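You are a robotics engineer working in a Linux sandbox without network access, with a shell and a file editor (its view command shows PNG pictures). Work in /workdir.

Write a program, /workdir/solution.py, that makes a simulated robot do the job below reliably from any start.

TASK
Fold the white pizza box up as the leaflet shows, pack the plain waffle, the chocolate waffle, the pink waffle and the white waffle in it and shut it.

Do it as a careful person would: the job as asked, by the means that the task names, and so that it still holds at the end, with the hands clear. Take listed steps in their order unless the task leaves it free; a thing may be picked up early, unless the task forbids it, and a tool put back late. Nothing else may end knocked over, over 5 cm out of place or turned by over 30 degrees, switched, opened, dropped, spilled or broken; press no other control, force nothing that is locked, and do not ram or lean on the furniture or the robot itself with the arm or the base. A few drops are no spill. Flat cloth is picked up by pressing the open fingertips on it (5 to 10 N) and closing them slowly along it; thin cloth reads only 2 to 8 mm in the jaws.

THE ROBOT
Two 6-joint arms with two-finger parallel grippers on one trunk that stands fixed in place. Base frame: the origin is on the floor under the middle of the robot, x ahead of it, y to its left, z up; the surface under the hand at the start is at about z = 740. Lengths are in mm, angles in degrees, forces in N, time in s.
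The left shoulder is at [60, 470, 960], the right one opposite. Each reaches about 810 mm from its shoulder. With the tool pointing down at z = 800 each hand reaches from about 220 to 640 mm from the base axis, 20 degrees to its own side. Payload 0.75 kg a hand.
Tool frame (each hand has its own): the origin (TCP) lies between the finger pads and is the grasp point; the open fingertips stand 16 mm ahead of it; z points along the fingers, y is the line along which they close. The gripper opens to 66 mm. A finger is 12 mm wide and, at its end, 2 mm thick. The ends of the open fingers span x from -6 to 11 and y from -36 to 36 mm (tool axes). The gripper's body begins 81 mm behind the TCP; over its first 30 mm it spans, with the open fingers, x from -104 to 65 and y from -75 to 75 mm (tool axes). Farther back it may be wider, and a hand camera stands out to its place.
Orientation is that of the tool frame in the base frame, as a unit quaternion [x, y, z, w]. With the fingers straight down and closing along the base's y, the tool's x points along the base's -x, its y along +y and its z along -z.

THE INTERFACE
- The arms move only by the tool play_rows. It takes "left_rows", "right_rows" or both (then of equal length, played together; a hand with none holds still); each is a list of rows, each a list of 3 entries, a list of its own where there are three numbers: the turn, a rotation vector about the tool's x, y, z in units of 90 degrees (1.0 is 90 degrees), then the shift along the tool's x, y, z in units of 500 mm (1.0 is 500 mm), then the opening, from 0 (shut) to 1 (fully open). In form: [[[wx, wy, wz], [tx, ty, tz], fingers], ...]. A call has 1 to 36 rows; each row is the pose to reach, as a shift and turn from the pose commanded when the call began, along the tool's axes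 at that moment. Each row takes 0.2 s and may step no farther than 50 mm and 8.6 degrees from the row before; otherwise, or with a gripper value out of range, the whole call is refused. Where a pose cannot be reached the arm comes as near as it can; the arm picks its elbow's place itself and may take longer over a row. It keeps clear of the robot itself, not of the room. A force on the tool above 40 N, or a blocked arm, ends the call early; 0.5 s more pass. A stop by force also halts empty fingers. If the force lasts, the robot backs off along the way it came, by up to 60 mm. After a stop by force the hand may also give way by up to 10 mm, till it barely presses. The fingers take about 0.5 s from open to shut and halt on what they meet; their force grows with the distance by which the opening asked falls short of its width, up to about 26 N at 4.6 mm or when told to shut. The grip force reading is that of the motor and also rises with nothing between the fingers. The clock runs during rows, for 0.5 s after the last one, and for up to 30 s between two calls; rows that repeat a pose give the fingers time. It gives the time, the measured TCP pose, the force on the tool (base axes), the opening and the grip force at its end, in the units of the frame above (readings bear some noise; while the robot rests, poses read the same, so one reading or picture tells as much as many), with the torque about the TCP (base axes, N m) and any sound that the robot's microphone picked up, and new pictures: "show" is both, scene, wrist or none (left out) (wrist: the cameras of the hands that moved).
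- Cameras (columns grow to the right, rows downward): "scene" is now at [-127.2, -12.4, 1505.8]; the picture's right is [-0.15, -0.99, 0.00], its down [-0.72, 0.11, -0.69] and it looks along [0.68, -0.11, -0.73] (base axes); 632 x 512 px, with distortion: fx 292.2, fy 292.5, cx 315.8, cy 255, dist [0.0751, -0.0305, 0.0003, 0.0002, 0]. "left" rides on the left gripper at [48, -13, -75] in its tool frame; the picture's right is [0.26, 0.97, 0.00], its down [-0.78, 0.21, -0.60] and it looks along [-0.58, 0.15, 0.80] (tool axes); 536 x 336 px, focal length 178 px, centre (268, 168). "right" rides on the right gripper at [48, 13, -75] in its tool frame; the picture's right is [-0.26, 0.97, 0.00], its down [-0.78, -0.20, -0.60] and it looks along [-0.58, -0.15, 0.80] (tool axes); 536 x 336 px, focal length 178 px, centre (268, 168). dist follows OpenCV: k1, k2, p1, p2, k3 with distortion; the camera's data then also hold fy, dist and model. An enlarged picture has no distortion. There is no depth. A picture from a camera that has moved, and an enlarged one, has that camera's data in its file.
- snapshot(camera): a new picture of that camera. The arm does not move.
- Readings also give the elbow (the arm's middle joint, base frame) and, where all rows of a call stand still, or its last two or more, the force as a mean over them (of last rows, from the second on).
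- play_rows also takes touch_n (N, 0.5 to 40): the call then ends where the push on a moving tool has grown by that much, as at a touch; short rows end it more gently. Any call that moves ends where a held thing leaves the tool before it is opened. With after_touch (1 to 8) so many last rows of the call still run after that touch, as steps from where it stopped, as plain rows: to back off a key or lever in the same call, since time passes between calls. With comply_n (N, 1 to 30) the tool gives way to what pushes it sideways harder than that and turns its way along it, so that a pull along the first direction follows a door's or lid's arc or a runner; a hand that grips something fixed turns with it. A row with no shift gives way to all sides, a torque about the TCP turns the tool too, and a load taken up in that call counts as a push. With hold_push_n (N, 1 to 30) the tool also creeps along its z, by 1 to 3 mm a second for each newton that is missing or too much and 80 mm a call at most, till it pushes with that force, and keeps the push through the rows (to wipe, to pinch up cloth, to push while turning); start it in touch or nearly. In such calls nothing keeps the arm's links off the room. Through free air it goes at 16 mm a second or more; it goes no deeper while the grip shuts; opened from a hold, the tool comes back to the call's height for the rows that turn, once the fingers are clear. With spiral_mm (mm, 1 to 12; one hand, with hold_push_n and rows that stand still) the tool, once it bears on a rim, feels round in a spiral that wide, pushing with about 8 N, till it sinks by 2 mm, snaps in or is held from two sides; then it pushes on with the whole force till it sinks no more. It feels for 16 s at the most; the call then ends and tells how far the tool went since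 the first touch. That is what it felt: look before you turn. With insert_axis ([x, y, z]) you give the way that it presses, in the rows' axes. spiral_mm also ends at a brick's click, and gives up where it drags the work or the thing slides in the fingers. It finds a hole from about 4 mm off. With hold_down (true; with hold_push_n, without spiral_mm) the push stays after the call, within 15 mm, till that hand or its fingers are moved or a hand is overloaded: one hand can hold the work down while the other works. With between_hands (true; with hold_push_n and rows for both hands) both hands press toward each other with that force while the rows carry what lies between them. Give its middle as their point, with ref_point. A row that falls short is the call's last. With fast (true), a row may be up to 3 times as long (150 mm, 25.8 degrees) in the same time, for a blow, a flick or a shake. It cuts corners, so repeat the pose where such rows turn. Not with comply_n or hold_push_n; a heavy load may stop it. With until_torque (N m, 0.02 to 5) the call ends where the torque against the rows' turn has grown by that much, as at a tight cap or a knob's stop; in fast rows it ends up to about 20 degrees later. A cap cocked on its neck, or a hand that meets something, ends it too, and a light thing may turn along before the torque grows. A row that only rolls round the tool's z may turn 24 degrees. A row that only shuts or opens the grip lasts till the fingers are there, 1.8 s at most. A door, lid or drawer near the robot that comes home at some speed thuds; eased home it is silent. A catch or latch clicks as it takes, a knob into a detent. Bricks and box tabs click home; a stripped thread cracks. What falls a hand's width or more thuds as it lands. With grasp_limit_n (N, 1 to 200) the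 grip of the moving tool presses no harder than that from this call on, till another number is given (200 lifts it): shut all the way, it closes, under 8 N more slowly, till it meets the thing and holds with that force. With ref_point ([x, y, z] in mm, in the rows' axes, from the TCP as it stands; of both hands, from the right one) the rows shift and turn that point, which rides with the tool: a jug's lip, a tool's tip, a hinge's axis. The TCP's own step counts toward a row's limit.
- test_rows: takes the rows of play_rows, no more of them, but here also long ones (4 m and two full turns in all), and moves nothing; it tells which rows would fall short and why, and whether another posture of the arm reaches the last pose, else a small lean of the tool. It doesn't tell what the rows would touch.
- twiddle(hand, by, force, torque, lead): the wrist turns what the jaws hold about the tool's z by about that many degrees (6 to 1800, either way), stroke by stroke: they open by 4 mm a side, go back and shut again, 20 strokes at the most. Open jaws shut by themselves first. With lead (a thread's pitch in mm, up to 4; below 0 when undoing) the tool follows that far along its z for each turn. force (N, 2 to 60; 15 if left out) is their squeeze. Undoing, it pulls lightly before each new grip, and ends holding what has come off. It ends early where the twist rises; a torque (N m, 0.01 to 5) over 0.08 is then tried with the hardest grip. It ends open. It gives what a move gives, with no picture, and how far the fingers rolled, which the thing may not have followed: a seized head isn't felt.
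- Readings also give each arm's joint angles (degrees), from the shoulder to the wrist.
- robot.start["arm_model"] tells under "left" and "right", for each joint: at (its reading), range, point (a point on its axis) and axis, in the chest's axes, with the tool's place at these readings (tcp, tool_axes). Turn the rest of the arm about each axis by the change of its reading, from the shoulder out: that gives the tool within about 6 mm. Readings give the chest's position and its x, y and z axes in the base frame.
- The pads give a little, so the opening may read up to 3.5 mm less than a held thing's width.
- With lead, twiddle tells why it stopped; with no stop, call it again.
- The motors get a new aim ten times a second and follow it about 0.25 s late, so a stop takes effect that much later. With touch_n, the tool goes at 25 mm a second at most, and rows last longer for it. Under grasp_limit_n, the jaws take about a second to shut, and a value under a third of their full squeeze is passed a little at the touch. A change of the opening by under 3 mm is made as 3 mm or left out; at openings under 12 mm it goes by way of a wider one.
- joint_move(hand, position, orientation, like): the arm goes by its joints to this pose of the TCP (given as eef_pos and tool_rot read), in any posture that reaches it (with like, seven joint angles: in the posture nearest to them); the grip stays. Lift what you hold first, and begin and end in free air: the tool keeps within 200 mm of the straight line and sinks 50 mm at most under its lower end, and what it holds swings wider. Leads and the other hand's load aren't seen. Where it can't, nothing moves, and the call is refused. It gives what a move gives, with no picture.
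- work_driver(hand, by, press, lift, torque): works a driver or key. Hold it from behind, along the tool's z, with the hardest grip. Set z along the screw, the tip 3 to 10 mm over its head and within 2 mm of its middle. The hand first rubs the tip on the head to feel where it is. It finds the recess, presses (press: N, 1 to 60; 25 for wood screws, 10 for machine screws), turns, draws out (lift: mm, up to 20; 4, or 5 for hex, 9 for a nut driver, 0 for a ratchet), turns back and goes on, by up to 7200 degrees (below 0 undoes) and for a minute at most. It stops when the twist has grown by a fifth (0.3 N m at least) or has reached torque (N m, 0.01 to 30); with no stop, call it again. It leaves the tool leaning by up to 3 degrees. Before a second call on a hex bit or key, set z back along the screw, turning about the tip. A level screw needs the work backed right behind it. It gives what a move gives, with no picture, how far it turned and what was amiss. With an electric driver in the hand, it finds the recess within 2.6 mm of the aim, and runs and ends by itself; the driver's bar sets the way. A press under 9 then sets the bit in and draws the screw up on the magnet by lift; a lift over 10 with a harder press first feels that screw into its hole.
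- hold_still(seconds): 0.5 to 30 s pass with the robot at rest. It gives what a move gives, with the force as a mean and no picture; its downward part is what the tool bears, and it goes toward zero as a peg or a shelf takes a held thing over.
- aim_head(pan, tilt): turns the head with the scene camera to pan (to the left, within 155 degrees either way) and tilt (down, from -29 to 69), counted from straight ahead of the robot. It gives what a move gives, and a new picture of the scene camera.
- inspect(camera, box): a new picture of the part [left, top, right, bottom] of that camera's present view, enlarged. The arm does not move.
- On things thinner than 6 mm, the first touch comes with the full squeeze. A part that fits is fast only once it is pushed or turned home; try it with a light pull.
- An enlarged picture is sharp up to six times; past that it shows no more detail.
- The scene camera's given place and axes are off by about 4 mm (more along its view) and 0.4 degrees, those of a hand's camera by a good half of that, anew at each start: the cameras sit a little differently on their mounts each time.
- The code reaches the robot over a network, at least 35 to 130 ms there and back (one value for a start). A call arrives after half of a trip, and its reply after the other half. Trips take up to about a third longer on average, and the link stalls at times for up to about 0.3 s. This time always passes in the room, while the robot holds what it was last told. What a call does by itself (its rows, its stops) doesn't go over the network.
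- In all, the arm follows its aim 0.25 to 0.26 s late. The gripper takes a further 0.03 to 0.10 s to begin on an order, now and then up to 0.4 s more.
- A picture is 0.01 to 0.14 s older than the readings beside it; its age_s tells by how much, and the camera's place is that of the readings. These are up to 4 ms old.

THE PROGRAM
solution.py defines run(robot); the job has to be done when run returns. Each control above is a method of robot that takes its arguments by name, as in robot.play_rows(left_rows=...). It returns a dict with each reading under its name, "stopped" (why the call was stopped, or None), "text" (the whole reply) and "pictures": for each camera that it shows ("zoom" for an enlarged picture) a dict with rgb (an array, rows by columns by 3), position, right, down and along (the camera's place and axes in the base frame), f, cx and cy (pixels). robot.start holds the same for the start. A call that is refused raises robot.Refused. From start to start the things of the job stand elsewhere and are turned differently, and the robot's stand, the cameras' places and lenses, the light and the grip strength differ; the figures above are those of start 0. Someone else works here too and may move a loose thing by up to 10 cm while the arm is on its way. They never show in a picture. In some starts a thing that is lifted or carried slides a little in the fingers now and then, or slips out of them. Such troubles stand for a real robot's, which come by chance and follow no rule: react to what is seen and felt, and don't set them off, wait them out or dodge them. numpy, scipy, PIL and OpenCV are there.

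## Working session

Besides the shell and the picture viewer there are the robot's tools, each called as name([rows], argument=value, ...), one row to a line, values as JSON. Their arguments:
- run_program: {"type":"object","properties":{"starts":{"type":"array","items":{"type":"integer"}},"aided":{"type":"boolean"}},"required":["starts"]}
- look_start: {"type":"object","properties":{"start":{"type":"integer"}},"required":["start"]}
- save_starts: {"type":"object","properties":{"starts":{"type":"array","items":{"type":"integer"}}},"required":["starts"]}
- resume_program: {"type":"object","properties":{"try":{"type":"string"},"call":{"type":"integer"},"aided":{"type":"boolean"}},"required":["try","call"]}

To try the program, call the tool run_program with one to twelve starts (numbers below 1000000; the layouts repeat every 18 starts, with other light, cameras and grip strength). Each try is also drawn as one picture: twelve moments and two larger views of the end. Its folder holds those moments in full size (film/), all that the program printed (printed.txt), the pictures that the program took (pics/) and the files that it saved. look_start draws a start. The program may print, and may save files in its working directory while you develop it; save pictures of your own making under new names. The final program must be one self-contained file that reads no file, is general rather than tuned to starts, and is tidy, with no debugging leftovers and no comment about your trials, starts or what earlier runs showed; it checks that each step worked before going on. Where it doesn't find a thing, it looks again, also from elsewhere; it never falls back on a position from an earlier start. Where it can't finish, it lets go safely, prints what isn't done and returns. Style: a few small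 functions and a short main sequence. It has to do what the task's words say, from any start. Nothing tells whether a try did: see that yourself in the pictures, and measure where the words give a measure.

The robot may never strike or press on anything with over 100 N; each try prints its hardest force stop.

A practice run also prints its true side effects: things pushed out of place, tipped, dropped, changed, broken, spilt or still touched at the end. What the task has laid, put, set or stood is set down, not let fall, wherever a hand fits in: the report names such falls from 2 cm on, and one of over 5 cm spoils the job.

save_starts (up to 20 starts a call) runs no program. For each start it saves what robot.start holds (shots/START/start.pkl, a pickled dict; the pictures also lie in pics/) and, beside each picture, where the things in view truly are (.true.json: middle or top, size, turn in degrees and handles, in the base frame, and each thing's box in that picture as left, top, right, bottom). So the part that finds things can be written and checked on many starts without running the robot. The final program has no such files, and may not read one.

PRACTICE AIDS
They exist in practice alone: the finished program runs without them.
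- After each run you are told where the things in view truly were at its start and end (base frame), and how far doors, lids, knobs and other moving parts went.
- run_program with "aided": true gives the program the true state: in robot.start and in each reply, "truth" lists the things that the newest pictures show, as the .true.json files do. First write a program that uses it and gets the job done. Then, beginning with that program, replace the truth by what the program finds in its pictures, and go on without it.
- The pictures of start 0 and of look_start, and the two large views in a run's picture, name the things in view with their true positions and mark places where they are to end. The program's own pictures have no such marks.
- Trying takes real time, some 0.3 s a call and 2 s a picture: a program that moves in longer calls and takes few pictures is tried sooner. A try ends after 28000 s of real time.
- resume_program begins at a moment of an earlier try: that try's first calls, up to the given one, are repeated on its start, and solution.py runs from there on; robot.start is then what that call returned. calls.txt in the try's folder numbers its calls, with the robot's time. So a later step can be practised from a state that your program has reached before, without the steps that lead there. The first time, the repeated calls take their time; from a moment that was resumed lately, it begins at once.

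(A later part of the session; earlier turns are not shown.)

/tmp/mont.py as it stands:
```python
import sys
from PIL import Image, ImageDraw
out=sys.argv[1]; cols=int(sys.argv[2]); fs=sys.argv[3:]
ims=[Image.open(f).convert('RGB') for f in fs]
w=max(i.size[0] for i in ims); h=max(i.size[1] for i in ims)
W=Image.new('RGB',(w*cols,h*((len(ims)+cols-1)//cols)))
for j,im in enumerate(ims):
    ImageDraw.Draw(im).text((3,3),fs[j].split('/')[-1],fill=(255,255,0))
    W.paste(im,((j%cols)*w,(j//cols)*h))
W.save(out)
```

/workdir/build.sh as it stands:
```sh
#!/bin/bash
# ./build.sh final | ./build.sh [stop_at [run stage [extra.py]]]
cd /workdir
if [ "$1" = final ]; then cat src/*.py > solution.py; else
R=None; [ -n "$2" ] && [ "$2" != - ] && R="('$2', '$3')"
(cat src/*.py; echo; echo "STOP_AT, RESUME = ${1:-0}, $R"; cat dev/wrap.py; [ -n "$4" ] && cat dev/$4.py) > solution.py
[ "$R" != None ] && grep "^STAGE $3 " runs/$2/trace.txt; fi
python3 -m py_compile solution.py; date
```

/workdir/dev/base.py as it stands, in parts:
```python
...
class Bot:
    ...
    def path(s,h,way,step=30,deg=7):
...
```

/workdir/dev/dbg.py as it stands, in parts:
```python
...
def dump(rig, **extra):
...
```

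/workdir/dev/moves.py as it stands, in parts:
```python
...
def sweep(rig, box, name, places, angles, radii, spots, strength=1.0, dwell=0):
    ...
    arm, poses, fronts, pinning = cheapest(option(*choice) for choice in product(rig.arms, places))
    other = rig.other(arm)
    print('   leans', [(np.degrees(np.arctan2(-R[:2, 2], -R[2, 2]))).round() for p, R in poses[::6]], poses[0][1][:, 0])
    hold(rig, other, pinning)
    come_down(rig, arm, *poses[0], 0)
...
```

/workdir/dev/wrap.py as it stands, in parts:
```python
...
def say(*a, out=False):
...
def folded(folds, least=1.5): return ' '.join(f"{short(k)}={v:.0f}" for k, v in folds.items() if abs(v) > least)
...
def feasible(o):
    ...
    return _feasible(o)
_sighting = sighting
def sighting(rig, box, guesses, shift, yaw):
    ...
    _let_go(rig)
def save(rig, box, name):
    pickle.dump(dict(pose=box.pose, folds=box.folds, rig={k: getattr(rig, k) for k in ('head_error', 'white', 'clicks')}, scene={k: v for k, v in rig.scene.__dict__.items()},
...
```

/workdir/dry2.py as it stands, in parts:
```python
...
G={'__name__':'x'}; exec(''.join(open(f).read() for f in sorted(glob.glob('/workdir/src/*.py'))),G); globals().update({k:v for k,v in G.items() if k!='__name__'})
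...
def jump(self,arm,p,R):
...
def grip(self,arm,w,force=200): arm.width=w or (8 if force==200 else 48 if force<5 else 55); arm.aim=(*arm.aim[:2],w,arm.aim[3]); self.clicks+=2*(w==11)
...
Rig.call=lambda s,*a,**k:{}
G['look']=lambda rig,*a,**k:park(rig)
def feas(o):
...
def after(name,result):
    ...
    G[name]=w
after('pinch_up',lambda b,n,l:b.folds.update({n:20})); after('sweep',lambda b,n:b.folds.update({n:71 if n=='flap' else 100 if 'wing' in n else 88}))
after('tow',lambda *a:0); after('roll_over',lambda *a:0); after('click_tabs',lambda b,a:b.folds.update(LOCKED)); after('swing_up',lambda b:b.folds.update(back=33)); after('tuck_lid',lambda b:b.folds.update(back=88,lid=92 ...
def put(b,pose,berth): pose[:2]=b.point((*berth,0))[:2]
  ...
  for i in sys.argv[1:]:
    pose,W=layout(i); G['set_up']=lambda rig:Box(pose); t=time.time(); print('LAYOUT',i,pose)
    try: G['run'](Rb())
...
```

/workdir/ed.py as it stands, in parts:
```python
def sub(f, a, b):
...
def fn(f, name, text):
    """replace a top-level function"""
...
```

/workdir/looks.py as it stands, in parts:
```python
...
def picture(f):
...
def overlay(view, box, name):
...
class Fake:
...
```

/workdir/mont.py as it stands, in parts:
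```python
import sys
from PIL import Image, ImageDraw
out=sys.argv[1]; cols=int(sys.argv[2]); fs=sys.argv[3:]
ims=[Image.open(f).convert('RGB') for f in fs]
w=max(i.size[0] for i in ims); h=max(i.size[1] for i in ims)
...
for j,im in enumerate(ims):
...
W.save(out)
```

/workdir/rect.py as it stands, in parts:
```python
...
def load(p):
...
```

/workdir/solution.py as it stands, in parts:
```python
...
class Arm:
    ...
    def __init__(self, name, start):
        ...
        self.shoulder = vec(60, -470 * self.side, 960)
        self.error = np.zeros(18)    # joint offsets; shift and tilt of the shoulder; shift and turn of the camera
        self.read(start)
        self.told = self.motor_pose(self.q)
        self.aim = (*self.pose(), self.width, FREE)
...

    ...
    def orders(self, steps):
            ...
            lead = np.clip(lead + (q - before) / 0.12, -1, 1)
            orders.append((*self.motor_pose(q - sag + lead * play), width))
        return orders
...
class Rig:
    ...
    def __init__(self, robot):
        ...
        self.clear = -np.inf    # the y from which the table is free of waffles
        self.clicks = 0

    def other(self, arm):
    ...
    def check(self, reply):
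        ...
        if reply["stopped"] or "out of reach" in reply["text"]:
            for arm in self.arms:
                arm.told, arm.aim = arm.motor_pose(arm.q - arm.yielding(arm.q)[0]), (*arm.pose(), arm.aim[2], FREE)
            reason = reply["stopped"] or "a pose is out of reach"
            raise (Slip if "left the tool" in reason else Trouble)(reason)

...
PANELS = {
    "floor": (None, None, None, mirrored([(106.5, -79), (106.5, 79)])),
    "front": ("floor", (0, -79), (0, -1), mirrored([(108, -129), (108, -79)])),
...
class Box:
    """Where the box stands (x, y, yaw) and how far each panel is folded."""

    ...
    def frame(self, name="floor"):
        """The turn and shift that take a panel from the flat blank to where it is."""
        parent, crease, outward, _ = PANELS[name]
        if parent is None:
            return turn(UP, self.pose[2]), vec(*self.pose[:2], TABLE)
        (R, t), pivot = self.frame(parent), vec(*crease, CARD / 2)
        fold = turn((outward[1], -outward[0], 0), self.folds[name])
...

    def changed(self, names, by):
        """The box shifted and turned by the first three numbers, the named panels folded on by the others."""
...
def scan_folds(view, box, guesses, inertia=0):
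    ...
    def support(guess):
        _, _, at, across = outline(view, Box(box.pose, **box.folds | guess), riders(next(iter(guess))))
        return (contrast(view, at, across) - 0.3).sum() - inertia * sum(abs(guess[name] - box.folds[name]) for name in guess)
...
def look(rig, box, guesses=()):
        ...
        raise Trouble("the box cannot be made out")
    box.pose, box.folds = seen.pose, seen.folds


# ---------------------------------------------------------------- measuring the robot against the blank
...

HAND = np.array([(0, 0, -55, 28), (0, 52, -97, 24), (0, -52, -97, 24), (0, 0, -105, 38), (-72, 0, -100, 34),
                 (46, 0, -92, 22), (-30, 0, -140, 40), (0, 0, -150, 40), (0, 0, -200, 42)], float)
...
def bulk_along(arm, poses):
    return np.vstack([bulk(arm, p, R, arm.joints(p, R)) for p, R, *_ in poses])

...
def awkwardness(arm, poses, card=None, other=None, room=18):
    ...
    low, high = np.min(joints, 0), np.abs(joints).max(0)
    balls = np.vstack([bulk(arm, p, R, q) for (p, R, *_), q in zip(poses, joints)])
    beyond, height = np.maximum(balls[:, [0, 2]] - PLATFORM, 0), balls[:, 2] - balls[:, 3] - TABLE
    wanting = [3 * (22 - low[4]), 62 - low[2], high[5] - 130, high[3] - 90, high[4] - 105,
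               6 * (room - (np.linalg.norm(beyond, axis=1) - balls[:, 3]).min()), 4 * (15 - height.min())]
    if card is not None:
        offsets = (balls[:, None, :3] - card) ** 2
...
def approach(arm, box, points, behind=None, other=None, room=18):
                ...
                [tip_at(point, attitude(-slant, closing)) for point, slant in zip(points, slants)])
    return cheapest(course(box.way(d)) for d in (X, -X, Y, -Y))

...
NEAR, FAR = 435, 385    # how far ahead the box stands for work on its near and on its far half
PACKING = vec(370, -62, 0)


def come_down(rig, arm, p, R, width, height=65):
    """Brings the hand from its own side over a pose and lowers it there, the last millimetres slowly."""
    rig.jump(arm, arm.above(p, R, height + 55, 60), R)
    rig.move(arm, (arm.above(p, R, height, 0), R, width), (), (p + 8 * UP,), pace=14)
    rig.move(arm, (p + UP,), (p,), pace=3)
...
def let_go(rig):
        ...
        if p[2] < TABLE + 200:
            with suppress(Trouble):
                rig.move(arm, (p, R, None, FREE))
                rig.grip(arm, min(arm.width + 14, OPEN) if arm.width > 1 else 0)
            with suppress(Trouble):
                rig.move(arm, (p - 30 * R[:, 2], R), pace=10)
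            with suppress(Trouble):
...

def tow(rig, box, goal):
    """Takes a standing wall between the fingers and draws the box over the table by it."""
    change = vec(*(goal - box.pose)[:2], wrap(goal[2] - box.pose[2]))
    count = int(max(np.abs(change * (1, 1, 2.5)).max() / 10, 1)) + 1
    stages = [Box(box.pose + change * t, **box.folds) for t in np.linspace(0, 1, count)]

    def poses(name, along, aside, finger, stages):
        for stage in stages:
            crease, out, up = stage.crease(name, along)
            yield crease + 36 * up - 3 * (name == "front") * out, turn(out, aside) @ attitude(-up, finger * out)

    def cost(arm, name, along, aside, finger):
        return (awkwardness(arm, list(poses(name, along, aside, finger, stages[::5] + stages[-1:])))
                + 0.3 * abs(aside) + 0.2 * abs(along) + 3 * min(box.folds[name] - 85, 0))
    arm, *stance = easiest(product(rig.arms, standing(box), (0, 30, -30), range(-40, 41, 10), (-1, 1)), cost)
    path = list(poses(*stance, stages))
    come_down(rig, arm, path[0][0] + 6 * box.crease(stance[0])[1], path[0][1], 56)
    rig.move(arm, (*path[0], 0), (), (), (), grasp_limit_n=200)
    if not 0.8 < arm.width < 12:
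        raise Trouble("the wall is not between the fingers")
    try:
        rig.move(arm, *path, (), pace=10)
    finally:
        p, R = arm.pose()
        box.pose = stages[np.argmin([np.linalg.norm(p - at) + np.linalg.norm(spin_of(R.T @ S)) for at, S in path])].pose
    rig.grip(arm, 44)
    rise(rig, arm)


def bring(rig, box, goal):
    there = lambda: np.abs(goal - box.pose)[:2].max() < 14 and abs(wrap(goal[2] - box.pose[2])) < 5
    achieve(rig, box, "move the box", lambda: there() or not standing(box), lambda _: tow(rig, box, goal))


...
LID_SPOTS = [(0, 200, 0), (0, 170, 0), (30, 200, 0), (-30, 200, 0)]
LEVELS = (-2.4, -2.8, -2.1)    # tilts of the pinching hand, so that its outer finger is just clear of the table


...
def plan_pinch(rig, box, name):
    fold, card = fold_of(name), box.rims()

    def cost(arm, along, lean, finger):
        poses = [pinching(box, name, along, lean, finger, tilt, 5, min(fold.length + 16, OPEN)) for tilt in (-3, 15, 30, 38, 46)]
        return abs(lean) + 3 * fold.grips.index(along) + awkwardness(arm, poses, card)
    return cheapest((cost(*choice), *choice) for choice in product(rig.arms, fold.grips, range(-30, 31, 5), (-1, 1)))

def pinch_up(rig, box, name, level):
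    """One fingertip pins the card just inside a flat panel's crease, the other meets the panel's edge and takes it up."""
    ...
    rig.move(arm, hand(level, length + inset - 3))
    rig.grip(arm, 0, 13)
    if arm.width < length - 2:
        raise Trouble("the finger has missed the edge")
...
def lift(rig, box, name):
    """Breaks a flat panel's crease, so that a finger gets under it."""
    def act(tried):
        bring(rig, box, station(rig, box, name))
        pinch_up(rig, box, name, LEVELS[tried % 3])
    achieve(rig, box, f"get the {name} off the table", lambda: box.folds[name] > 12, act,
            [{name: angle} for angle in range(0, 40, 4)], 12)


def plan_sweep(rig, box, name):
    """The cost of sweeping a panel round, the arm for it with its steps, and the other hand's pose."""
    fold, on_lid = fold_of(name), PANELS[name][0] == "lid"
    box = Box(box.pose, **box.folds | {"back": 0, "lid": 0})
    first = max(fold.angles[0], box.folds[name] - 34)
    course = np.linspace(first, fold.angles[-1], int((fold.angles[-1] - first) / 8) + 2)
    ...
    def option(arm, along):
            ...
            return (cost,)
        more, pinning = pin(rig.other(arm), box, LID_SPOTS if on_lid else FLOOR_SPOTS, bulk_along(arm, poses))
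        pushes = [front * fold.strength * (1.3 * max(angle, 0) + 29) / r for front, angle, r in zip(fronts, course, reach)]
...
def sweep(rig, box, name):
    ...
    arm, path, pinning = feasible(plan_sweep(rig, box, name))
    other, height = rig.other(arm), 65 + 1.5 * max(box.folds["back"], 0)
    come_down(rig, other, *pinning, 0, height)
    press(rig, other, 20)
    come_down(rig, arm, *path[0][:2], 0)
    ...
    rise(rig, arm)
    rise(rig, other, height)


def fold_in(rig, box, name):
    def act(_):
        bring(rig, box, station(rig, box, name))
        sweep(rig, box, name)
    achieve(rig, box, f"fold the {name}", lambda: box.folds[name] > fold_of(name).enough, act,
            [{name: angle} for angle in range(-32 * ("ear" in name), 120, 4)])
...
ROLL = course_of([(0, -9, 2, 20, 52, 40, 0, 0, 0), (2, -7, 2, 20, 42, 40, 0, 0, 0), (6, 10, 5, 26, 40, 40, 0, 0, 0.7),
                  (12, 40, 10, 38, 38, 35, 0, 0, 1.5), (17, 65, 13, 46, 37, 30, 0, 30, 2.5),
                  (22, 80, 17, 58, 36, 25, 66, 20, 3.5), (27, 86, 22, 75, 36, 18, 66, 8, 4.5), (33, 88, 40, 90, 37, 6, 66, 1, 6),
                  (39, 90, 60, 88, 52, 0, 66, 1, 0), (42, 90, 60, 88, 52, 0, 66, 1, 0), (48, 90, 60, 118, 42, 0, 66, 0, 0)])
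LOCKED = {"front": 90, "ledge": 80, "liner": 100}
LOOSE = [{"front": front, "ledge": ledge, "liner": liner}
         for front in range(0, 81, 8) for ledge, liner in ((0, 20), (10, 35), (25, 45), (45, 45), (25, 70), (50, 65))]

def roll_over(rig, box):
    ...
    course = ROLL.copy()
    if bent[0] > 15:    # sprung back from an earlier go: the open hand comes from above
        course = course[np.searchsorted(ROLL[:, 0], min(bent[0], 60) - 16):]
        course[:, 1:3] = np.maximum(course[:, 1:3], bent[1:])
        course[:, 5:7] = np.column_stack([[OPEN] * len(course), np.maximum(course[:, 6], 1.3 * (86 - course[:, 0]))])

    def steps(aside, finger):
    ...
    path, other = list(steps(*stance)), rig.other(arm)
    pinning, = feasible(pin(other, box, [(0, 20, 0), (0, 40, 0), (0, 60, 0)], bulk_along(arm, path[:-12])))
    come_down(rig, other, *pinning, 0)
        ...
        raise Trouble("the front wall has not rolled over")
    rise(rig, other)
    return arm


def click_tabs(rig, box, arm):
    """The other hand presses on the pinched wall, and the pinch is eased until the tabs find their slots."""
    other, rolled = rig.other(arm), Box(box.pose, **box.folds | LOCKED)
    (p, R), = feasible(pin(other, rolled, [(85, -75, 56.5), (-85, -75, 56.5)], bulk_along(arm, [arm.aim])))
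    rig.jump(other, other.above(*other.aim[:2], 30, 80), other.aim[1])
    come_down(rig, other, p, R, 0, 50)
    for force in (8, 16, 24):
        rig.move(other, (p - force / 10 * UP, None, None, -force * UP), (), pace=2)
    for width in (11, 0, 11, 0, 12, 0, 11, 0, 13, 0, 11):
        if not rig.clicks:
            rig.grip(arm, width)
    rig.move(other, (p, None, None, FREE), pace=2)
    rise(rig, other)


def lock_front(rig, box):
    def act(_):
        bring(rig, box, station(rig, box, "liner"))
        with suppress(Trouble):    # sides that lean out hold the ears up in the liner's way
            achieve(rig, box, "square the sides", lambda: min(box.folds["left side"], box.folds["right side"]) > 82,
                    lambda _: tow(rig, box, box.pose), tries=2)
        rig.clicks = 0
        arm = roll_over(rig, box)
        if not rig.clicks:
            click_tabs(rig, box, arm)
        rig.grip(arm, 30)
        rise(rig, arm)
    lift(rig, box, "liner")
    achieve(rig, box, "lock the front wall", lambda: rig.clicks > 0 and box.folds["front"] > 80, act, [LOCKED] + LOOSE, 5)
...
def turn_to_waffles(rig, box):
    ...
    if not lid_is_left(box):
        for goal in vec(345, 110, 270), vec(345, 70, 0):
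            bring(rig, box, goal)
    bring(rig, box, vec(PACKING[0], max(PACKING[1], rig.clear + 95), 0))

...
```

```bash
cd /workdir && rm -rf src_055 && cp -r src src_055 && df -h . | tail -1 && python3 - <<'E'
from ed import *
# ---- arms: less friction play under a firm push; room from the robot's body grows after a refusal; ceiling
sub('04', "            orders.append((*self.motor_pose(q - sag + lead * play), width))",
"            relief = np.interp(-push[2], (8, 20), (1, 0.5))    # pushing down takes the weight off the gears\n            orders.append((*self.motor_pose(q - sag + relief * lead * play), width))")
sub('04', "        self.error = np.zeros(18)    # joint offsets; shift and tilt of the shoulder; shift and turn of the camera\n",
"        self.error = np.zeros(18)    # joint offsets; shift and tilt of the shoulder; shift and turn of the camera\n        self.caution = 0    # further room to leave to the robot's body\n")
sub('04', "        self.clicks = 0\n", "        self.ceiling = TABLE    # the height from which hands pass over the card\n        self.clicks = 0\n")
sub('04', """            for arm in self.arms:
                arm.told, arm.aim = arm.motor_pose(arm.q - arm.yielding(arm.q)[0]), (*arm.pose(), arm.aim[2], FREE)
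""", """            for arm in self.arms:
                arm.told, arm.aim = arm.motor_pose(arm.q - arm.yielding(arm.q)[0]), (*arm.pose(), arm.aim[2], FREE)
                arm.caution = min(arm.caution + 4 * ("robot's body" in reply["text"]), 12)
""")
# ---- box: the floor may tilt about the back crease
sub('05', '''"floor": (None, None, None, mirrored''', '''"floor": (None, (0, 79), (0, -1), mirrored''')
sub('05', '''    """Where the box stands (x, y, yaw) and how far each panel is folded."""''', '''    """Where the box stands (x, y, yaw) and how far each panel is folded; the floor's fold is its tilt off the table."""''')
sub('05', '''        parent, crease, outward, _ = PANELS[name]
        if parent is None:
            return turn(UP, self.pose[2]), vec(*self.pose[:2], TABLE)
        (R, t), pivot''', '''        if name is None:
            return turn(UP, self.pose[2]), vec(*self.pose[:2], TABLE)
        parent, crease, outward, _ = PANELS[name]
        (R, t), pivot''')
sub('05', '''    def changed(self, names, by):''', '''    def folded(self, **folds):
        return Box(self.pose, **self.folds | folds)

    def on_lid(self):
        """The box tipped back until its lid lies flat."""
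        return self.folded(floor=self.folds["back"], lid=0)

    def rests(self):
        """The ways that the box may lie."""
        return [self.folded(floor=0)] + [self.on_lid()] * int(15 < self.folds["back"] < 60)

    def changed(self, names, by):''')
sub('05', "outline(view, Box(box.pose, **box.folds | guess), riders", "outline(view, box.folded(**guess), riders")
fn('05', 'sighting', '''
def recognised(view, box, guesses, shift, yaw):
    """The box as the picture shows it, within these bounds of its last pose, and the share of its edges that agree."""
    seen, _ = fit_box(view, Box(scan_pose(view, box, shift, yaw), **box.folds), (), (5, 3))
    if box.folds["floor"]:
        seen.folds |= scan_folds(view, seen, [{"floor": angle, "back": angle} for angle in range(16, 60, 2)])
    if guesses:
        seen.folds |= scan_folds(view, seen, guesses)
    bent = [name for name, (parent, *_) in PANELS.items() if abs(seen.folds[name]) > 3 or seen.folds.get(parent, 0) > 20]
    for name in bent:
        span = 30 if "ear" in name and seen.folds[name] < 30 else 15
        seen.folds |= scan_folds(view, seen, [{name: seen.folds[name] + by} for by in range(-span, span + 1, 3)], 0.15)
    return fit_box(view, seen, bent, (2.5, 2))


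def sighting(rig, box, guesses, shift, yaw):
    view = rig.zoom(np.vstack([rest.rims() for rest in box.rests()]), 12 + shift / 2)
    return max((recognised(view, rest, guesses, shift, yaw) for rest in box.rests()), key=lambda seen: seen[1])
''')
sub('05', "    box.pose, box.folds = seen.pose, seen.folds\n", "    box.pose, box.folds = seen.pose, seen.folds\n    rig.ceiling = max(rest.rims()[:, 2].max() for rest in box.rests()) + 25\n")
# ---- planning
sub('07', "HAND = np.array([(0, 0, -55, 28), (0, 52, -97, 24)", "HAND = np.array([(0, 52, -97, 24)")
fn('07', 'bulk', '''
def bulk(arm, q, p, R, width=0, *_):
    """The hand and the forearm as balls (x, y, z, radius)."""
    upper = turn(UP, arm.side * q[0]) @ turn(Y, q[1])
    elbow, wrist = arm.shoulder + upper @ vec(60, 0, 300), p - 200 * R[:, 2]
    hand = np.vstack([HAND, (0, width / 2, -55, 28), (0, -width / 2, -55, 28)])
    forearm = [(*(wrist + t * (elbow - wrist)), 40) for t in (0.2, 0.4, 0.6)]
    return np.vstack([np.column_stack([p + hand[:, :3] @ R.T, hand[:, 3]]), forearm])
''')
sub('07', "np.vstack([bulk(arm, p, R, arm.joints(p, R)) for p, R, *_ in poses])", "np.vstack([bulk(arm, arm.joints(*pose[:2]), *pose[:2]) for pose in poses])")
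sub('07', '''    balls = np.vstack([bulk(arm, p, R, q) for (p, R, *_), q in zip(poses, joints)])
    beyond, height = np.maximum(balls[:, [0, 2]] - PLATFORM, 0), balls[:, 2] - balls[:, 3] - TABLE
    wanting = [3 * (22 - low[4]), 62 - low[2], high[5] - 130, high[3] - 90, high[4] - 105,
               6 * (room - (np.linalg.norm(beyond, axis=1) - balls[:, 3]).min()), 4 * (15 - height.min())]
''', '''    balls = np.vstack([bulk(arm, q, *pose[:2]) for pose, q in zip(poses, joints)])
    asked = np.vstack([bulk(arm, q, *arm.motor_pose(q), *pose[2:]) for pose, q in zip(poses, joints)])
    spare = (np.linalg.norm(np.maximum(asked[:, [0, 2]] - PLATFORM, 0), axis=1) - asked[:, 3]).min() - room - arm.caution
    height = balls[:, 2] - balls[:, 3] - TABLE
    wanting = [3 * (22 - low[4]), 62 - low[2], high[5] - 130, high[3] - 90, high[4] - 105,
               -4 * spare, -20 * (spare + 8), 4 * (15 - height.min())]
''')
sub('07', "def bulk(arm, q, p, R, width=0, *_):", "def bulk(arm, q, p, R, width=0, push=None):")
sub('07', "course(box.way(d)) for d", "course(box.way(d, None)) for d")
fn('07', 'pin', '''
def pin(arm, box, points, other):
    """The cost and the pose of pressing shut fingertips on one of these points, out of the other arm's way."""
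    options = [approach(arm, box, [point], other=other, room=36) for point in points]
    return cheapest((cost + 3 * k, poses[0]) for k, (cost, poses) in enumerate(options))
''')
# ---- moves
sub('08', "PACKING = vec(370, -62, 0)\n", "PACKING = (370, -62)\n")
sub('08', '''    rig.jump(arm, arm.above(p, R, height + 55, 60), R)
''', '''    height = max(height, rig.ceiling - p[2])
    rig.jump(arm, arm.above(p, R, height + 55, 60), R)
''')
fn('08', 'rise', '''
def rise(rig, arm):
    p, R, *_ = arm.aim
    height = max(65, rig.ceiling - p[2])
    rig.move(arm, (None, None, None, FREE), (p + 5 * UP,), (arm.above(p, R, 65, 0),), (arm.above(p, R, height, 0),),
             (arm.above(p, R, height + 40, 50),), pace=20)
''')
sub('08', '''            with suppress(Trouble):
                rig.move(arm, (p, R, None, FREE))
                rig.grip(arm, min(arm.width + 14, OPEN) if arm.width > 1 else 0)
''', '''            with suppress(Trouble):
                rig.move(arm, (p, R, None, FREE))
                for width in (min(arm.width + 14, OPEN), OPEN) if arm.width > 1 else ():
                    rig.grip(arm, width)
''')
fn('08', 'tow', '''
def tow(rig, box, goal):
    """Takes a standing wall between the fingers and draws the box by it to a goal (x, y, yaw, tilt of the floor)."""
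    change = vec(*(goal[:2] - box.pose[:2]), wrap(goal[2] - box.pose[2]), goal[3] - box.folds["floor"])
    count = int(max(np.abs(change * (1, 1, 2.5, 4)).max() / 10, 1)) + 1
    stages = [box.changed(["floor"], change * t) for t in np.linspace(0, 1, count)]

    def poses(name, along, aside, finger, stages):
        for stage in stages:
            crease, out, up = stage.crease(name, along)
            yield crease + 36 * up - 3 * (name == "front") * out, turn(out, aside) @ attitude(-up, finger * out)

    def cost(arm, name, along, aside, finger):
        first, *others, last = poses(name, along, aside, finger, stages[:-1:5] + stages[-1:])
        return (awkwardness(arm, [(*first, 46), *others, (*last, 32)]) + 0.3 * abs(aside) + 0.2 * abs(along)
                + 3 * min(box.folds[name] - 85, 0) + 2 * abs(change[3]) * (name != "front"))
    arm, *stance = easiest(product(rig.arms, standing(box), (0, 30, -30), range(-40, 41, 10), (-1, 1)), cost)
    path, (_, out, up) = list(poses(*stance, stages)), box.crease(stance[0])
    over = path[0][0] + 42 * polar(box.folds[stance[0]])[0] * out
    come_down(rig, arm, over + 35 * up, path[0][1], 38, 30)
    rig.move(arm, (over,), (), pace=6)
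    rig.move(arm, (*path[0], 0), (), (), (), grasp_limit_n=200)
    if not 0.8 < arm.width < 12:
        raise Trouble("the wall is not between the fingers")
    try:
        rig.move(arm, *path, (), pace=10)
    finally:
        p, R = arm.pose()
        box.pose = stages[np.argmin([np.linalg.norm(p - at) + np.linalg.norm(spin_of(R.T @ S)) for at, S in path])].pose
    rig.grip(arm, 32)
    rig.move(arm, (path[-1][0] + 35 * stages[-1].way(UP),), pace=10)
    rise(rig, arm)
''')
fn('08', 'bring', '''
def bring(rig, box, goal, tries=4):
    def there():
        return np.all(np.abs(vec(*(goal[:2] - box.pose[:2]), wrap(goal[2] - box.pose[2]), goal[3] - box.folds["floor"])) < (18, 18, 6, 10))
    achieve(rig, box, "move the box", lambda: there() or not standing(box), lambda _: tow(rig, box, goal), tries=tries)
''')
fn('08', 'station', '''
def to_station(rig, box, name):
    """Brings the box to where the arms can best work on a panel, with all the card clear of the waffles."""
    far = name == "flap" or name.startswith("right" if lid_is_left(box) else "left")
    ahead = FAR if far else NEAR - 15 * (name == "liner")
    if not lid_is_left(box):
        pose = ahead, max(120, rig.clear + 318), 180
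    elif box.folds["front"] > 80:
        pose = ahead, max(PACKING[1], rig.clear + 95), 0
    else:
        pose = ahead - 30, max(20, rig.clear + 197), 0
    with suppress(Trouble):
        bring(rig, box, vec(*pose, box.rests()[-1].folds["floor"]), 2)
''')
# ---- folding
sub('09', "LEVELS = (-2.4, -2.8, -2.1)    # tilts of the pinching hand, so that its outer finger is just clear of the table\n",
"PINCHES = [(-2.4, 10.5), (-2.8, 8.5), (-2.1, 13)]    # the hand's tilt, with its outer finger just clear of the table; its grip\n")
sub('09', '''        poses = [pinching(box, name, along, lean, finger, tilt, 5, min(fold.length + 16, OPEN)) for tilt in (-3, 15, 30, 38, 46)]
        return abs(lean) + 3 * fold.grips.index(along) + awkwardness(arm, poses, card)''',
'''        poses = [(*pinching(box, name, along, lean, finger, tilt, 5, wide), wide) for tilt in (-3, 15, 30, 38, 46)]
        return abs(lean) + 3 * fold.grips.index(along) + awkwardness(arm, poses, card, room=25)''')
sub('09', "    fold, card = fold_of(name), box.rims()\n", "    fold, card, wide = fold_of(name), box.rims(), min(fold_of(name).length + 17, OPEN)\n")
sub('09', "def pinch_up(rig, box, name, level):", "def pinch_up(rig, box, name, level, squeeze):")
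sub('09', "    rig.grip(arm, 0, 13)\n", "    rig.grip(arm, 0, squeeze)\n")
fn('09', 'lift', '''
def lift(rig, box, name, least=15):
    """Breaks a flat panel's crease, so that a finger gets under it."""
    def act(tried):
        to_station(rig, box, name)
        ajar = box.folds[name] > 5 and tried % 4 < 3
        pinch_up(rig, box.on_lid(), name, *((-1, 8.5) if ajar else PINCHES[tried % 3]))
    achieve(rig, box, f"get the {name} off the table", lambda: box.folds[name] > least, act,
            [{name: angle} for angle in range(0, 44, 4)], 10)
''')
sub('09', '''    fold, on_lid = fold_of(name), PANELS[name][0] == "lid"
    box = Box(box.pose, **box.folds | {"back": 0, "lid": 0})
''', '''    fold, box = fold_of(name), box.on_lid()
    spots = box.point(LID_SPOTS, "lid") if PANELS[name][0] == "lid" else box.point(FLOOR_SPOTS)
''')
sub('09', "box, LID_SPOTS if on_lid else FLOOR_SPOTS, bulk_along", "box, spots, bulk_along")
sub('09', '''    other, height = rig.other(arm), 65 + 1.5 * max(box.folds["back"], 0)
    come_down(rig, other, *pinning, 0, height)
''', '''    other = rig.other(arm)
    come_down(rig, other, *pinning, 0)
''')
sub('09', "    rise(rig, other, height)\n", "    rise(rig, other)\n")
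sub('09', '''    def act(_):
        bring(rig, box, station(rig, box, name))
        sweep(rig, box, name)
''', '''    def act(tried):
        if tried and "ear" not in name:
            with suppress(Trouble):
                lift(rig, box, name, min(15 + 3 * tried, 21))
        to_station(rig, box, name)
        sweep(rig, box, name)
''')
sub('09', '''(12, 40, 10, 38, 38, 35, 0, 0, 1.5), (17, 65, 13, 46, 37, 30, 0, 30, 2.5),
                  (22, 80, 17, 58, 36, 25, 66, 20, 3.5), (27, 86, 22, 75, 36, 18, 66, 8, 4.5), (33, 88, 40, 90, 37, 6, 66, 1, 6),''',
'''(12, 40, 10, 38, 37, 35, 0, 0, 1.5), (17, 65, 13, 46, 33, 30, 0, 30, 2.5),
                  (22, 80, 17, 58, 31, 25, 66, 16, 3.5), (27, 86, 22, 75, 30, 18, 66, 5, 4.5), (33, 88, 40, 90, 31, 6, 66, 1, 6),''')
sub('09', '''LOOSE = [{"front": front, "ledge": ledge, "liner": liner}
         for front in range(0, 81, 8) for ledge, liner in ((0, 20), (10, 35), (25, 45), (45, 45), (25, 70), (50, 65))]''',
'''LOOSE = [{"front": front, "ledge": 0.4 * (curl - 20), "liner": 0.6 * curl + 8}
         for front in range(0, 80, 4) for curl in range(20, 135, 6)]''')
sub('09', '''    if bent[0] > 15:    # sprung back from an earlier go: the open hand comes from above
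        course = course[np.searchsorted(ROLL[:, 0], min(bent[0], 60) - 16):]
        course[:, 1:3] = np.maximum(course[:, 1:3], bent[1:])
        course[:, 5:7] = np.column_stack([[OPEN] * len(course), np.maximum(course[:, 6], 1.3 * (86 - course[:, 0]))])
''', '''    if bent[0] > 80:    # standing from an earlier go
        course = course[-10:]
        course[:3, 6] = 12, 8, 4
    elif bent[0] > 15:    # sprung back
        course = course[np.searchsorted(ROLL[:, 0], min(bent[0], 60) - 16):]
        course[:, 1:3] = np.maximum(course[:, 1:3], bent[1:])
        if bent[1:].sum() > 75:    # curled so far that the open hand has to come from above
            course[:, 5:7] = np.column_stack([[OPEN] * len(course), np.maximum(course[:, 6], 1.3 * (86 - course[:, 0]))])
''')
sub('09', "[(0, 20, 0), (0, 40, 0), (0, 60, 0)], bulk_along(arm, path[:-12])))", "box.point([(0, 20, 0), (0, 40, 0), (0, 60, 0)]), bulk_along(arm, path)))")
fn('09', 'click_tabs', '''
def click_tabs(rig, box, arm):
    """The other hand presses on the ridge of the pinched wall, and the pinch is eased until the tabs find their slots."""
    other, inward = rig.other(arm), box.way(Y)
    spots = box.point([(85, -76, 56.5), (-85, -76, 56.5)])
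    (p, R), = feasible(pin(other, box.folded(**LOCKED), spots, bulk_along(arm, [arm.aim])))
    rig.jump(other, other.above(*other.aim[:2], 30, 80), other.aim[1])
    come_down(rig, other, p + 10 * UP, R, 0, 40)
    for offset in (0, 3, -3, 1, 5, -1):
        ridge = p + inward * ((arm.tip() - spots[0]) @ inward + offset)
        rig.move(other, (ridge + 10 * UP,), (ridge + 6 * UP,), (), pace=3)
        ridge += inward * (other.lag() @ inward)
        rig.move(other, (ridge + 6 * UP,), (ridge + 2 * UP,), pace=2)
        for force in (8, 16, 24):
            rig.move(other, (ridge - force / 10 * UP, None, None, -force * UP), (), pace=2)
        for width in (11, 0, 12, 0):
            if not rig.clicks:
                rig.grip(arm, width)
        rig.move(other, (ridge, None, None, FREE), (ridge + 10 * UP,), pace=3)
        if rig.clicks:
            break
    rise(rig, other)
''')
sub('09', '''        bring(rig, box, station(rig, box, "liner"))
''', '''        to_station(rig, box, "liner")
''')
sub('09', "lambda _: tow(rig, box, box.pose), tries=2)", "lambda _: tow(rig, box, vec(*box.pose, 0)), tries=2)")
sub('09', '''        rig.grip(arm, 30)
        rise(rig, arm)
    lift''', '''        rig.move(arm, (None, None, 30) if rig.clicks else (arm.aim[0] - 10 * box.way(Y), None, OPEN), (), (), (), ())
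        rise(rig, arm)
    lift''')
sub('12', '''        for goal in vec(345, 110, 270), vec(345, 70, 0):
            bring(rig, box, goal)
    bring(rig, box, vec(PACKING[0], max(PACKING[1], rig.clear + 95), 0))''', '''        for goal in vec(*box.pose, 0), vec(345, 110, 270, 0), vec(345, 70, 0, 0):
            bring(rig, box, goal)
    bring(rig, box, vec(PACKING[0], max(PACKING[1], rig.clear + 95), 0, 0))''')
# ---- wrapper: resume by matching the saved state
s=open('dev/wrap.py').read(); s=s[:s.index('def save(')]+'''def mark(r): return (round(float(r.get('t', 0)), 2), [round(float(v), 2) for v in r['pictures']['zoom']['position']] if 'zoom' in r.get('pictures', {}) else None)
def save(rig, box):
    pickle.dump(dict(pose=box.pose, folds=box.folds, rig={k: getattr(rig, k) for k in ('head_error', 'white', 'clicks', 'ceiling')}, mark=mark(D['reply']),
                     scene={k: v for k, v in rig.scene.__dict__.items() if k not in ('rgb', 'light', 'paleness')},
                     arms=[(a.error, a.told, a.aim, a.mount, a.q, a.width) for a in rig.arms], calls=D['calls'], waffles=D.get('waffles')), open(f"st{D['calls']}.pkl", 'wb'))
_achieve = achieve
def achieve(rig, box, goal, done, act, guesses=(), tries=4):
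    n = [0]
    def w(tried):
        n[0] += 1; save(rig, box)
        say(f"STAGE {D['depth']}_{tried} call {D['calls']} t={D['t']:.0f} {goal}")
        if STOP_AT and STOP_AT in goal: raise SystemExit
        act(tried)
    D['depth'] += 1
    try: _achieve(rig, box, goal, done, w, guesses, tries)
    finally:
        D['depth'] -= 1
        if n[0] > 1: D.setdefault('retries', []).append(f"{' '.join(goal.replace('the ', '').split()[:4])} x{n[0]}")
_find = find_waffles
def find_waffles(rig):
    if D['skip']: D['skip'] = None; return D['waffles']
    found = _find(rig); D.setdefault('waffles', found); say('  WAFFLES', found); return found
_sight = sight_waffle
def sight_waffle(rig, arm, pose, tops, least):
    seen = _sight(rig, arm, pose, tops, least); say('    sight', seen and (seen[0] - pose, seen[1])); return seen
_set_up, _run = set_up, run
def set_up(rig):
    S = D['skip']
    if not S: return _set_up(rig)
    rig.__dict__.update(S['rig']); rig.scene.__dict__.update(S['scene']); D['calls'] = S['calls']; D['waffles'] = S['waffles']
    for a, s in zip(rig.arms, S['arms']): a.error, a.told, a.aim, a.mount, a.q, a.width = s
    return Box(S['pose'], **S['folds'])
def run(robot):
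    stand = robot
    if 'scene' not in robot.start['pictures']:
        import glob
        D['reply'] = robot.start
        D['skip'] = next(S for S in (pickle.load(open(f, 'rb')) for f in sorted(glob.glob('/workdir/runs/*/st[0-9]*.pkl'))[::-1] if '_' not in f.split('/')[-1]) if S.get('mark') == mark(robot.start))
        class Stand:
            start = pickle.load(open('/workdir/shots/16/start.pkl', 'rb'))
            def __getattr__(self, k): return getattr(robot, k)
        stand = Stand()
    try: _run(stand)
    except SystemExit: pass
    finally:
        pickle.dump(NUM, open('num.pkl', 'wb')); say(f"END t={D['t']:.0f} calls={D['calls']} retries={D.get('retries')}", out=True)
'''
open('dev/wrap.py','w').write(s)
open('build.sh','w').write('''#!/bin/bash
# ./build.sh final | ./build.sh [goal text to stop at [extra dev file]] ; resume_program at any STAGE call finds its saved state by itself
cd /workdir
if [ "$1" = final ]; then cat src/*.py > solution.py; else
(cat src/*.py; echo; echo "STOP_AT = '$1'"; cat dev/wrap.py; [ -n "$2" ] && cat dev/$2.py) > solution.py; fi
python3 -m py_compile solution.py; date
''')
sub('dry2.py', "after('pinch_up',lambda b,n,l:b.folds.update({n:20}))", "after('pinch_up',lambda b,n,*l:B[0].folds.update({n:20}))")
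sub('dry2.py', "after('tow',lambda *a:0)", "after('tow',lambda b,g:b.folds.update(floor=g[3]))")
sub('dry2.py', "G['set_up']=lambda rig:Box(pose)", "B=[Box(pose)]; G['set_up']=lambda rig:B[0]")
sub('dry2.py', "G['look']=lambda rig,*a,**k:park(rig)", "G['look']=lambda rig,box,*a,**k:(park(rig),setattr(rig,'ceiling',max(r.rims()[:,2].max() for r in box.rests())+25))")
E
(python3 dry2.py 16 4 > /tmp/d1.txt 2>&1 &  python3 dry2.py 7 > /tmp/d2.txt 2>&1; wait); cat /tmp/d1.txt /tmp/d2.txt
```

```text
/dev/vda        252G  5.1G   77G   7% /
LAYOUT 16 [408. 100. 178.]
| pin ls 37L | swe ls 32L | tow [435. 120. 180.   0.] 9L | pin rs 0L | swe rs 22R | swe rfe 49L | swe rbe 24R | tow [385. 120. 180.   0.] 0L | swe lfe 25L | swe lbe 56R | tow [420. 120. 180.   0.] 0L | pin l 0L | rol  0L 14 | cli  40 | pin rw 0R | tow [385. 120. 180.   0.] 0L | pin lw 22R | pin f 5R | swi  0 0 | tow [435. 120. 180.  33.] 3L | swe rw 17L | tow [385. 120. 180.  33.] 0R | swe lw 25R | swe f 20R | tow [385. 120. 180.   0.] 0L | tow [345. 110. 270.   0.] 0L | tow [345.  70.   0.   0.] 3L | tow [370. -62.   0.   0.] 0R | pac  9 | pac  0 | pac  0 | pac  5 | tuc  0 0 
 45 s
LAYOUT 4 [395. 137. 174.]
| pin ls 23L | swe ls 31L | tow [435. 120. 180.   0.] 9L | pin rs 0L | swe rs 22R | swe rfe 49L | swe rbe 24R | tow [385. 120. 180.   0.] 0L | swe lfe 25L | swe lbe 56R | tow [420. 120. 180.   0.] 0L | pin l 0L | rol  0L 14 | cli  40 | pin rw 0R | tow [385. 120. 180.   0.] 0L | pin lw 22R | pin f 5R | swi  0 0 | tow [435. 120. 180.  33.] 3L | swe rw 17L | tow [385. 120. 180.  33.] 0R | swe lw 25R | swe f 20R | tow [385. 120. 180.   0.] 0L | tow [345. 110. 270.   0.] 0L | tow [345.  70.   0.   0.] 3L | tow [370. -62.   0.   0.] 0R | pac  9 | pac  0 | pac  0 | pac  2 | tuc  0 0 
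 48 s
LAYOUT 7 [455.  11. 344.]
| pin ls 26R | swe ls 14L | tow [355.  20.   0.   0.] 0L | pin rs 33L | swe rs 23L | swe rfe 27R | swe rbe 44L | tow [405.  20.   0.   0.] 2R | swe lfe 48R | swe lbe 51L | pin l 24R | rol  1R 14 | cli  42 | tow [435. -62.   0.   0.] 0R | pin lw 0L | tow [385. -62.   0.   0.] 0R | pin rw 6L | pin f 0L | swi  0 0 | tow [435. -62.   0.  33.] 9R | swe lw 24L | tow [385. -62.   0.  33.] 0L | swe rw 25L | swe f 22L | tow [370. -62.   0.   0.] 6R | pac  9 | pac  0 | pac  0 | pac  0 | tuc  0 0 
 48 s
```

```bash
cd /workdir && cat lookpic.py | head -20; grep -n "LOOK\|TRUE" runs/055_start3/trace.txt | tail -12 | cut -c1-230; grep "LOOK #\(393\|428\|551\)" runs/055_start16/trace.txt | cut -c1-200
```

```text
# lookpic.py run call... -> the picture file of each call
import sys, pickle, glob, os
run = sys.argv[1]; NUM = pickle.load(open(f'/workdir/runs/{run}/num.pkl', 'rb'))
files = sorted(glob.glob(f'/workdir/runs/{run}/pics/*.png'))
files = [f for f in files if not os.path.basename(f).startswith('000')]
calls = [n[0] for n in NUM if n[1] in ('inspect', 'snapshot', 'aim_head')]
assert len(files) == len(calls), (len(files), len(calls))
print(*[files[calls.index(int(c))] for c in sys.argv[2:]])
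479:  LOOK #406 0.86 [383.8 130.6 175.2] front=89 ledge=43 liner=131 rs=88 rfe=84 rbe=89 rw=22 ls=90 lfe=79 lbe=87 lw=22 | off [ 0.8 -0.4  0.2] 
495:  LOOK #419 0.91 [384.2 136.2 174.6] front=90 ledge=43 liner=131 flap=19 rs=88 rfe=84 rbe=90 rw=21 ls=91 lfe=79 lbe=87 lw=21 | off [ 0.2 -0.8  0.6] 
518:  LOOK #438 0.86 [384.7 137.5 175. ] front=90 ledge=44 liner=128 back=33 flap=21 rs=88 rfe=85 rbe=88 rw=20 ls=90 lfe=80 lbe=87 lw=22 | off [0.7 0.5 0. ] 
531:  LOOK #447 0.92 [434.7 125.4 180.3] front=90 ledge=47 liner=127 back=33 flap=23 rs=88 rfe=84 rbe=90 rw=22 ls=90 lfe=80 lbe=87 lw=23 | off [-0.3 -0.6  0.3] 
556:      #471 900s inspe sighting<sighting TRUE rfe=90
557:  LOOK #471 0.29 [424.6 119.6 181.2] front=88 ledge=43 liner=127 back=34 lid=-2 flap=26 rs=88 rfe=82 rbe=77 rw=24 ls=91 lfe=78 lbe=100 lw=19 | off [-7.4 -5.4  0.2] rfe=-7
560:  LOOK #473 wide 0.34 [423.  122.1 181.1] front=90 ledge=43 liner=127 back=30 flap=25 rs=95 rfe=94 rbe=97 rw=31 ls=81 lfe=83 lbe=78 lw=21 | off [-9.  -2.9  0.1] 
562:  LOOK #474 0.30 [421.9 121.9 181.2] front=91 ledge=41 liner=127 back=31 flap=24 rs=98 rfe=79 rbe=96 rw=31 ls=72 lfe=85 lbe=78 lw=34 | off [-10.1  -3.1   0.2] rfe=-10
565:  LOOK #476 wide 0.36 [426.6 119.7 181. ] front=88 ledge=52 liner=127 back=29 flap=27 rs=91 rfe=93 rbe=98 rw=29 ls=80 lfe=81 lbe=80 lw=23 | off [-5.4 -5.3 -0. ] 
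567:  LOOK #477 0.30 [423.7 118.7 181.2] front=88 ledge=51 liner=128 back=30 flap=26 rs=96 rfe=91 rbe=98 rw=30 ls=78 lfe=81 lbe=81 lw=34 | off [-8.3 -6.3  0.2] 
570:  LOOK #479 wide 0.32 [423.2 123.4 181.4] front=91 ledge=47 liner=134 back=33 flap=23 rs=93 rfe=85 rbe=74 rw=24 ls=78 lfe=85 lbe=78 lw=22 | off [-8.8 -1.6  0.4] 
572:  LOOK #480 0.29 [421.8 122.8 181.3] front=91 ledge=46 liner=135 back=33 flap=23 rs=94 rfe=85 rbe=75 rw=26 ls=72 lfe=86 lbe=79 lw=35 | off [-10.2  -2.2   0.3] rfe=-5
  LOOK #393 0.92 [415.3 109.3 180.4] front=43 ledge=-15 liner=76 rs=88 rfe=90 rbe=89 ls=88 lfe=86 lbe=85 | off [6.3 1.3 0.4] 
  LOOK #428 0.88 [410.1 100.7 180.4] front=7 ledge=45 liner=44 rs=88 rfe=90 rbe=90 ls=88 lfe=86 lbe=85 | off [ 6.1  0.7 -0.6] 
  LOOK #551 0.86 [419.4 118.6 180.1] ledge=26 liner=46 rs=88 rfe=90 rbe=89 ls=89 lfe=86 lbe=84 | off [6.4 0.6 0.1] 
```

```bash
cd /workdir && cat > t1.py <<'E'
import subprocess,sys
sys.argv=['x']; exec(open('looks.py').read())
def view_of(run,k):
    d=f'/workdir/runs/{run}/'; S=max((pickle.load(open(f,'rb')) for f in glob.glob(d+'st*.pkl')),key=lambda s:s['calls']*(s['calls']<k))
    f=subprocess.check_output(['python3','lookpic.py',run,str(k)],text=True).strip()
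    return View(picture(f)).nudged((S['rig']['head_error']@S['scene']['axes'].T).ravel()),Box(S['pose'],**S['folds'])
def test(run,k,g,name=None):
    v,b=view_of(run,k); t=time.process_time(); s,sh=sighting(Fake(v),b,g,16,6); print(run,k,round(sh,2),s.pose,folded(s.folds),f'{time.process_time()-t:.1f}s')
    if name: overlay(v,s,name)
E
python3 - <<'E'
exec(open('t1.py').read())
W=[{'right wing':a} for a in range(0,120,4)]
test('055_start3',471,W,'/tmp/a.png'); test('055_start3',447,())
for k in (393,428,551): test('055_start16',k,[LOCKED]+LOOSE,f'/tmp/b{k}.png')
E
for k in 393 428 551; do grep "#$k " runs/055_start16/trace.txt | grep TRUE | cut -c1-100; done; python3 mont.py /tmp/m.png 2 /tmp/a.png /tmp/b393.png /tmp/b428.png /tmp/b551.png
```

```text
055_start3 471 0.35 [372.7 132.9 181.2] floor=29 front=76 ledge=24 liner=127 back=29 flap=15 rs=88 rfe=86 rbe=88 rw=20 ls=84 lfe=80 lbe=102 lw=22 3.0s
055_start3 447 0.45 [401.2 123.4 180.3] front=88 ledge=45 liner=132 back=40 lid=-8 flap=23 rs=89 rfe=82 rbe=92 rw=20 ls=102 lfe=75 lbe=85 lw=28 2.8s
055_start16 393 0.83 [415.3 109.3 180.4] front=33 ledge=38 liner=91 rs=88 rfe=90 rbe=89 ls=88 lfe=86 lbe=85 3.3s
055_start16 428 0.89 [410.  100.7 180.4] front=23 ledge=22 liner=53 rs=88 rfe=90 rbe=90 ls=88 lfe=86 lbe=85 3.2s
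055_start16 551 0.91 [419.3 118.6 180.1] front=22 ledge=12 liner=42 rs=88 rfe=89 rbe=89 ls=89 lfe=86 lbe=84 3.1s
```

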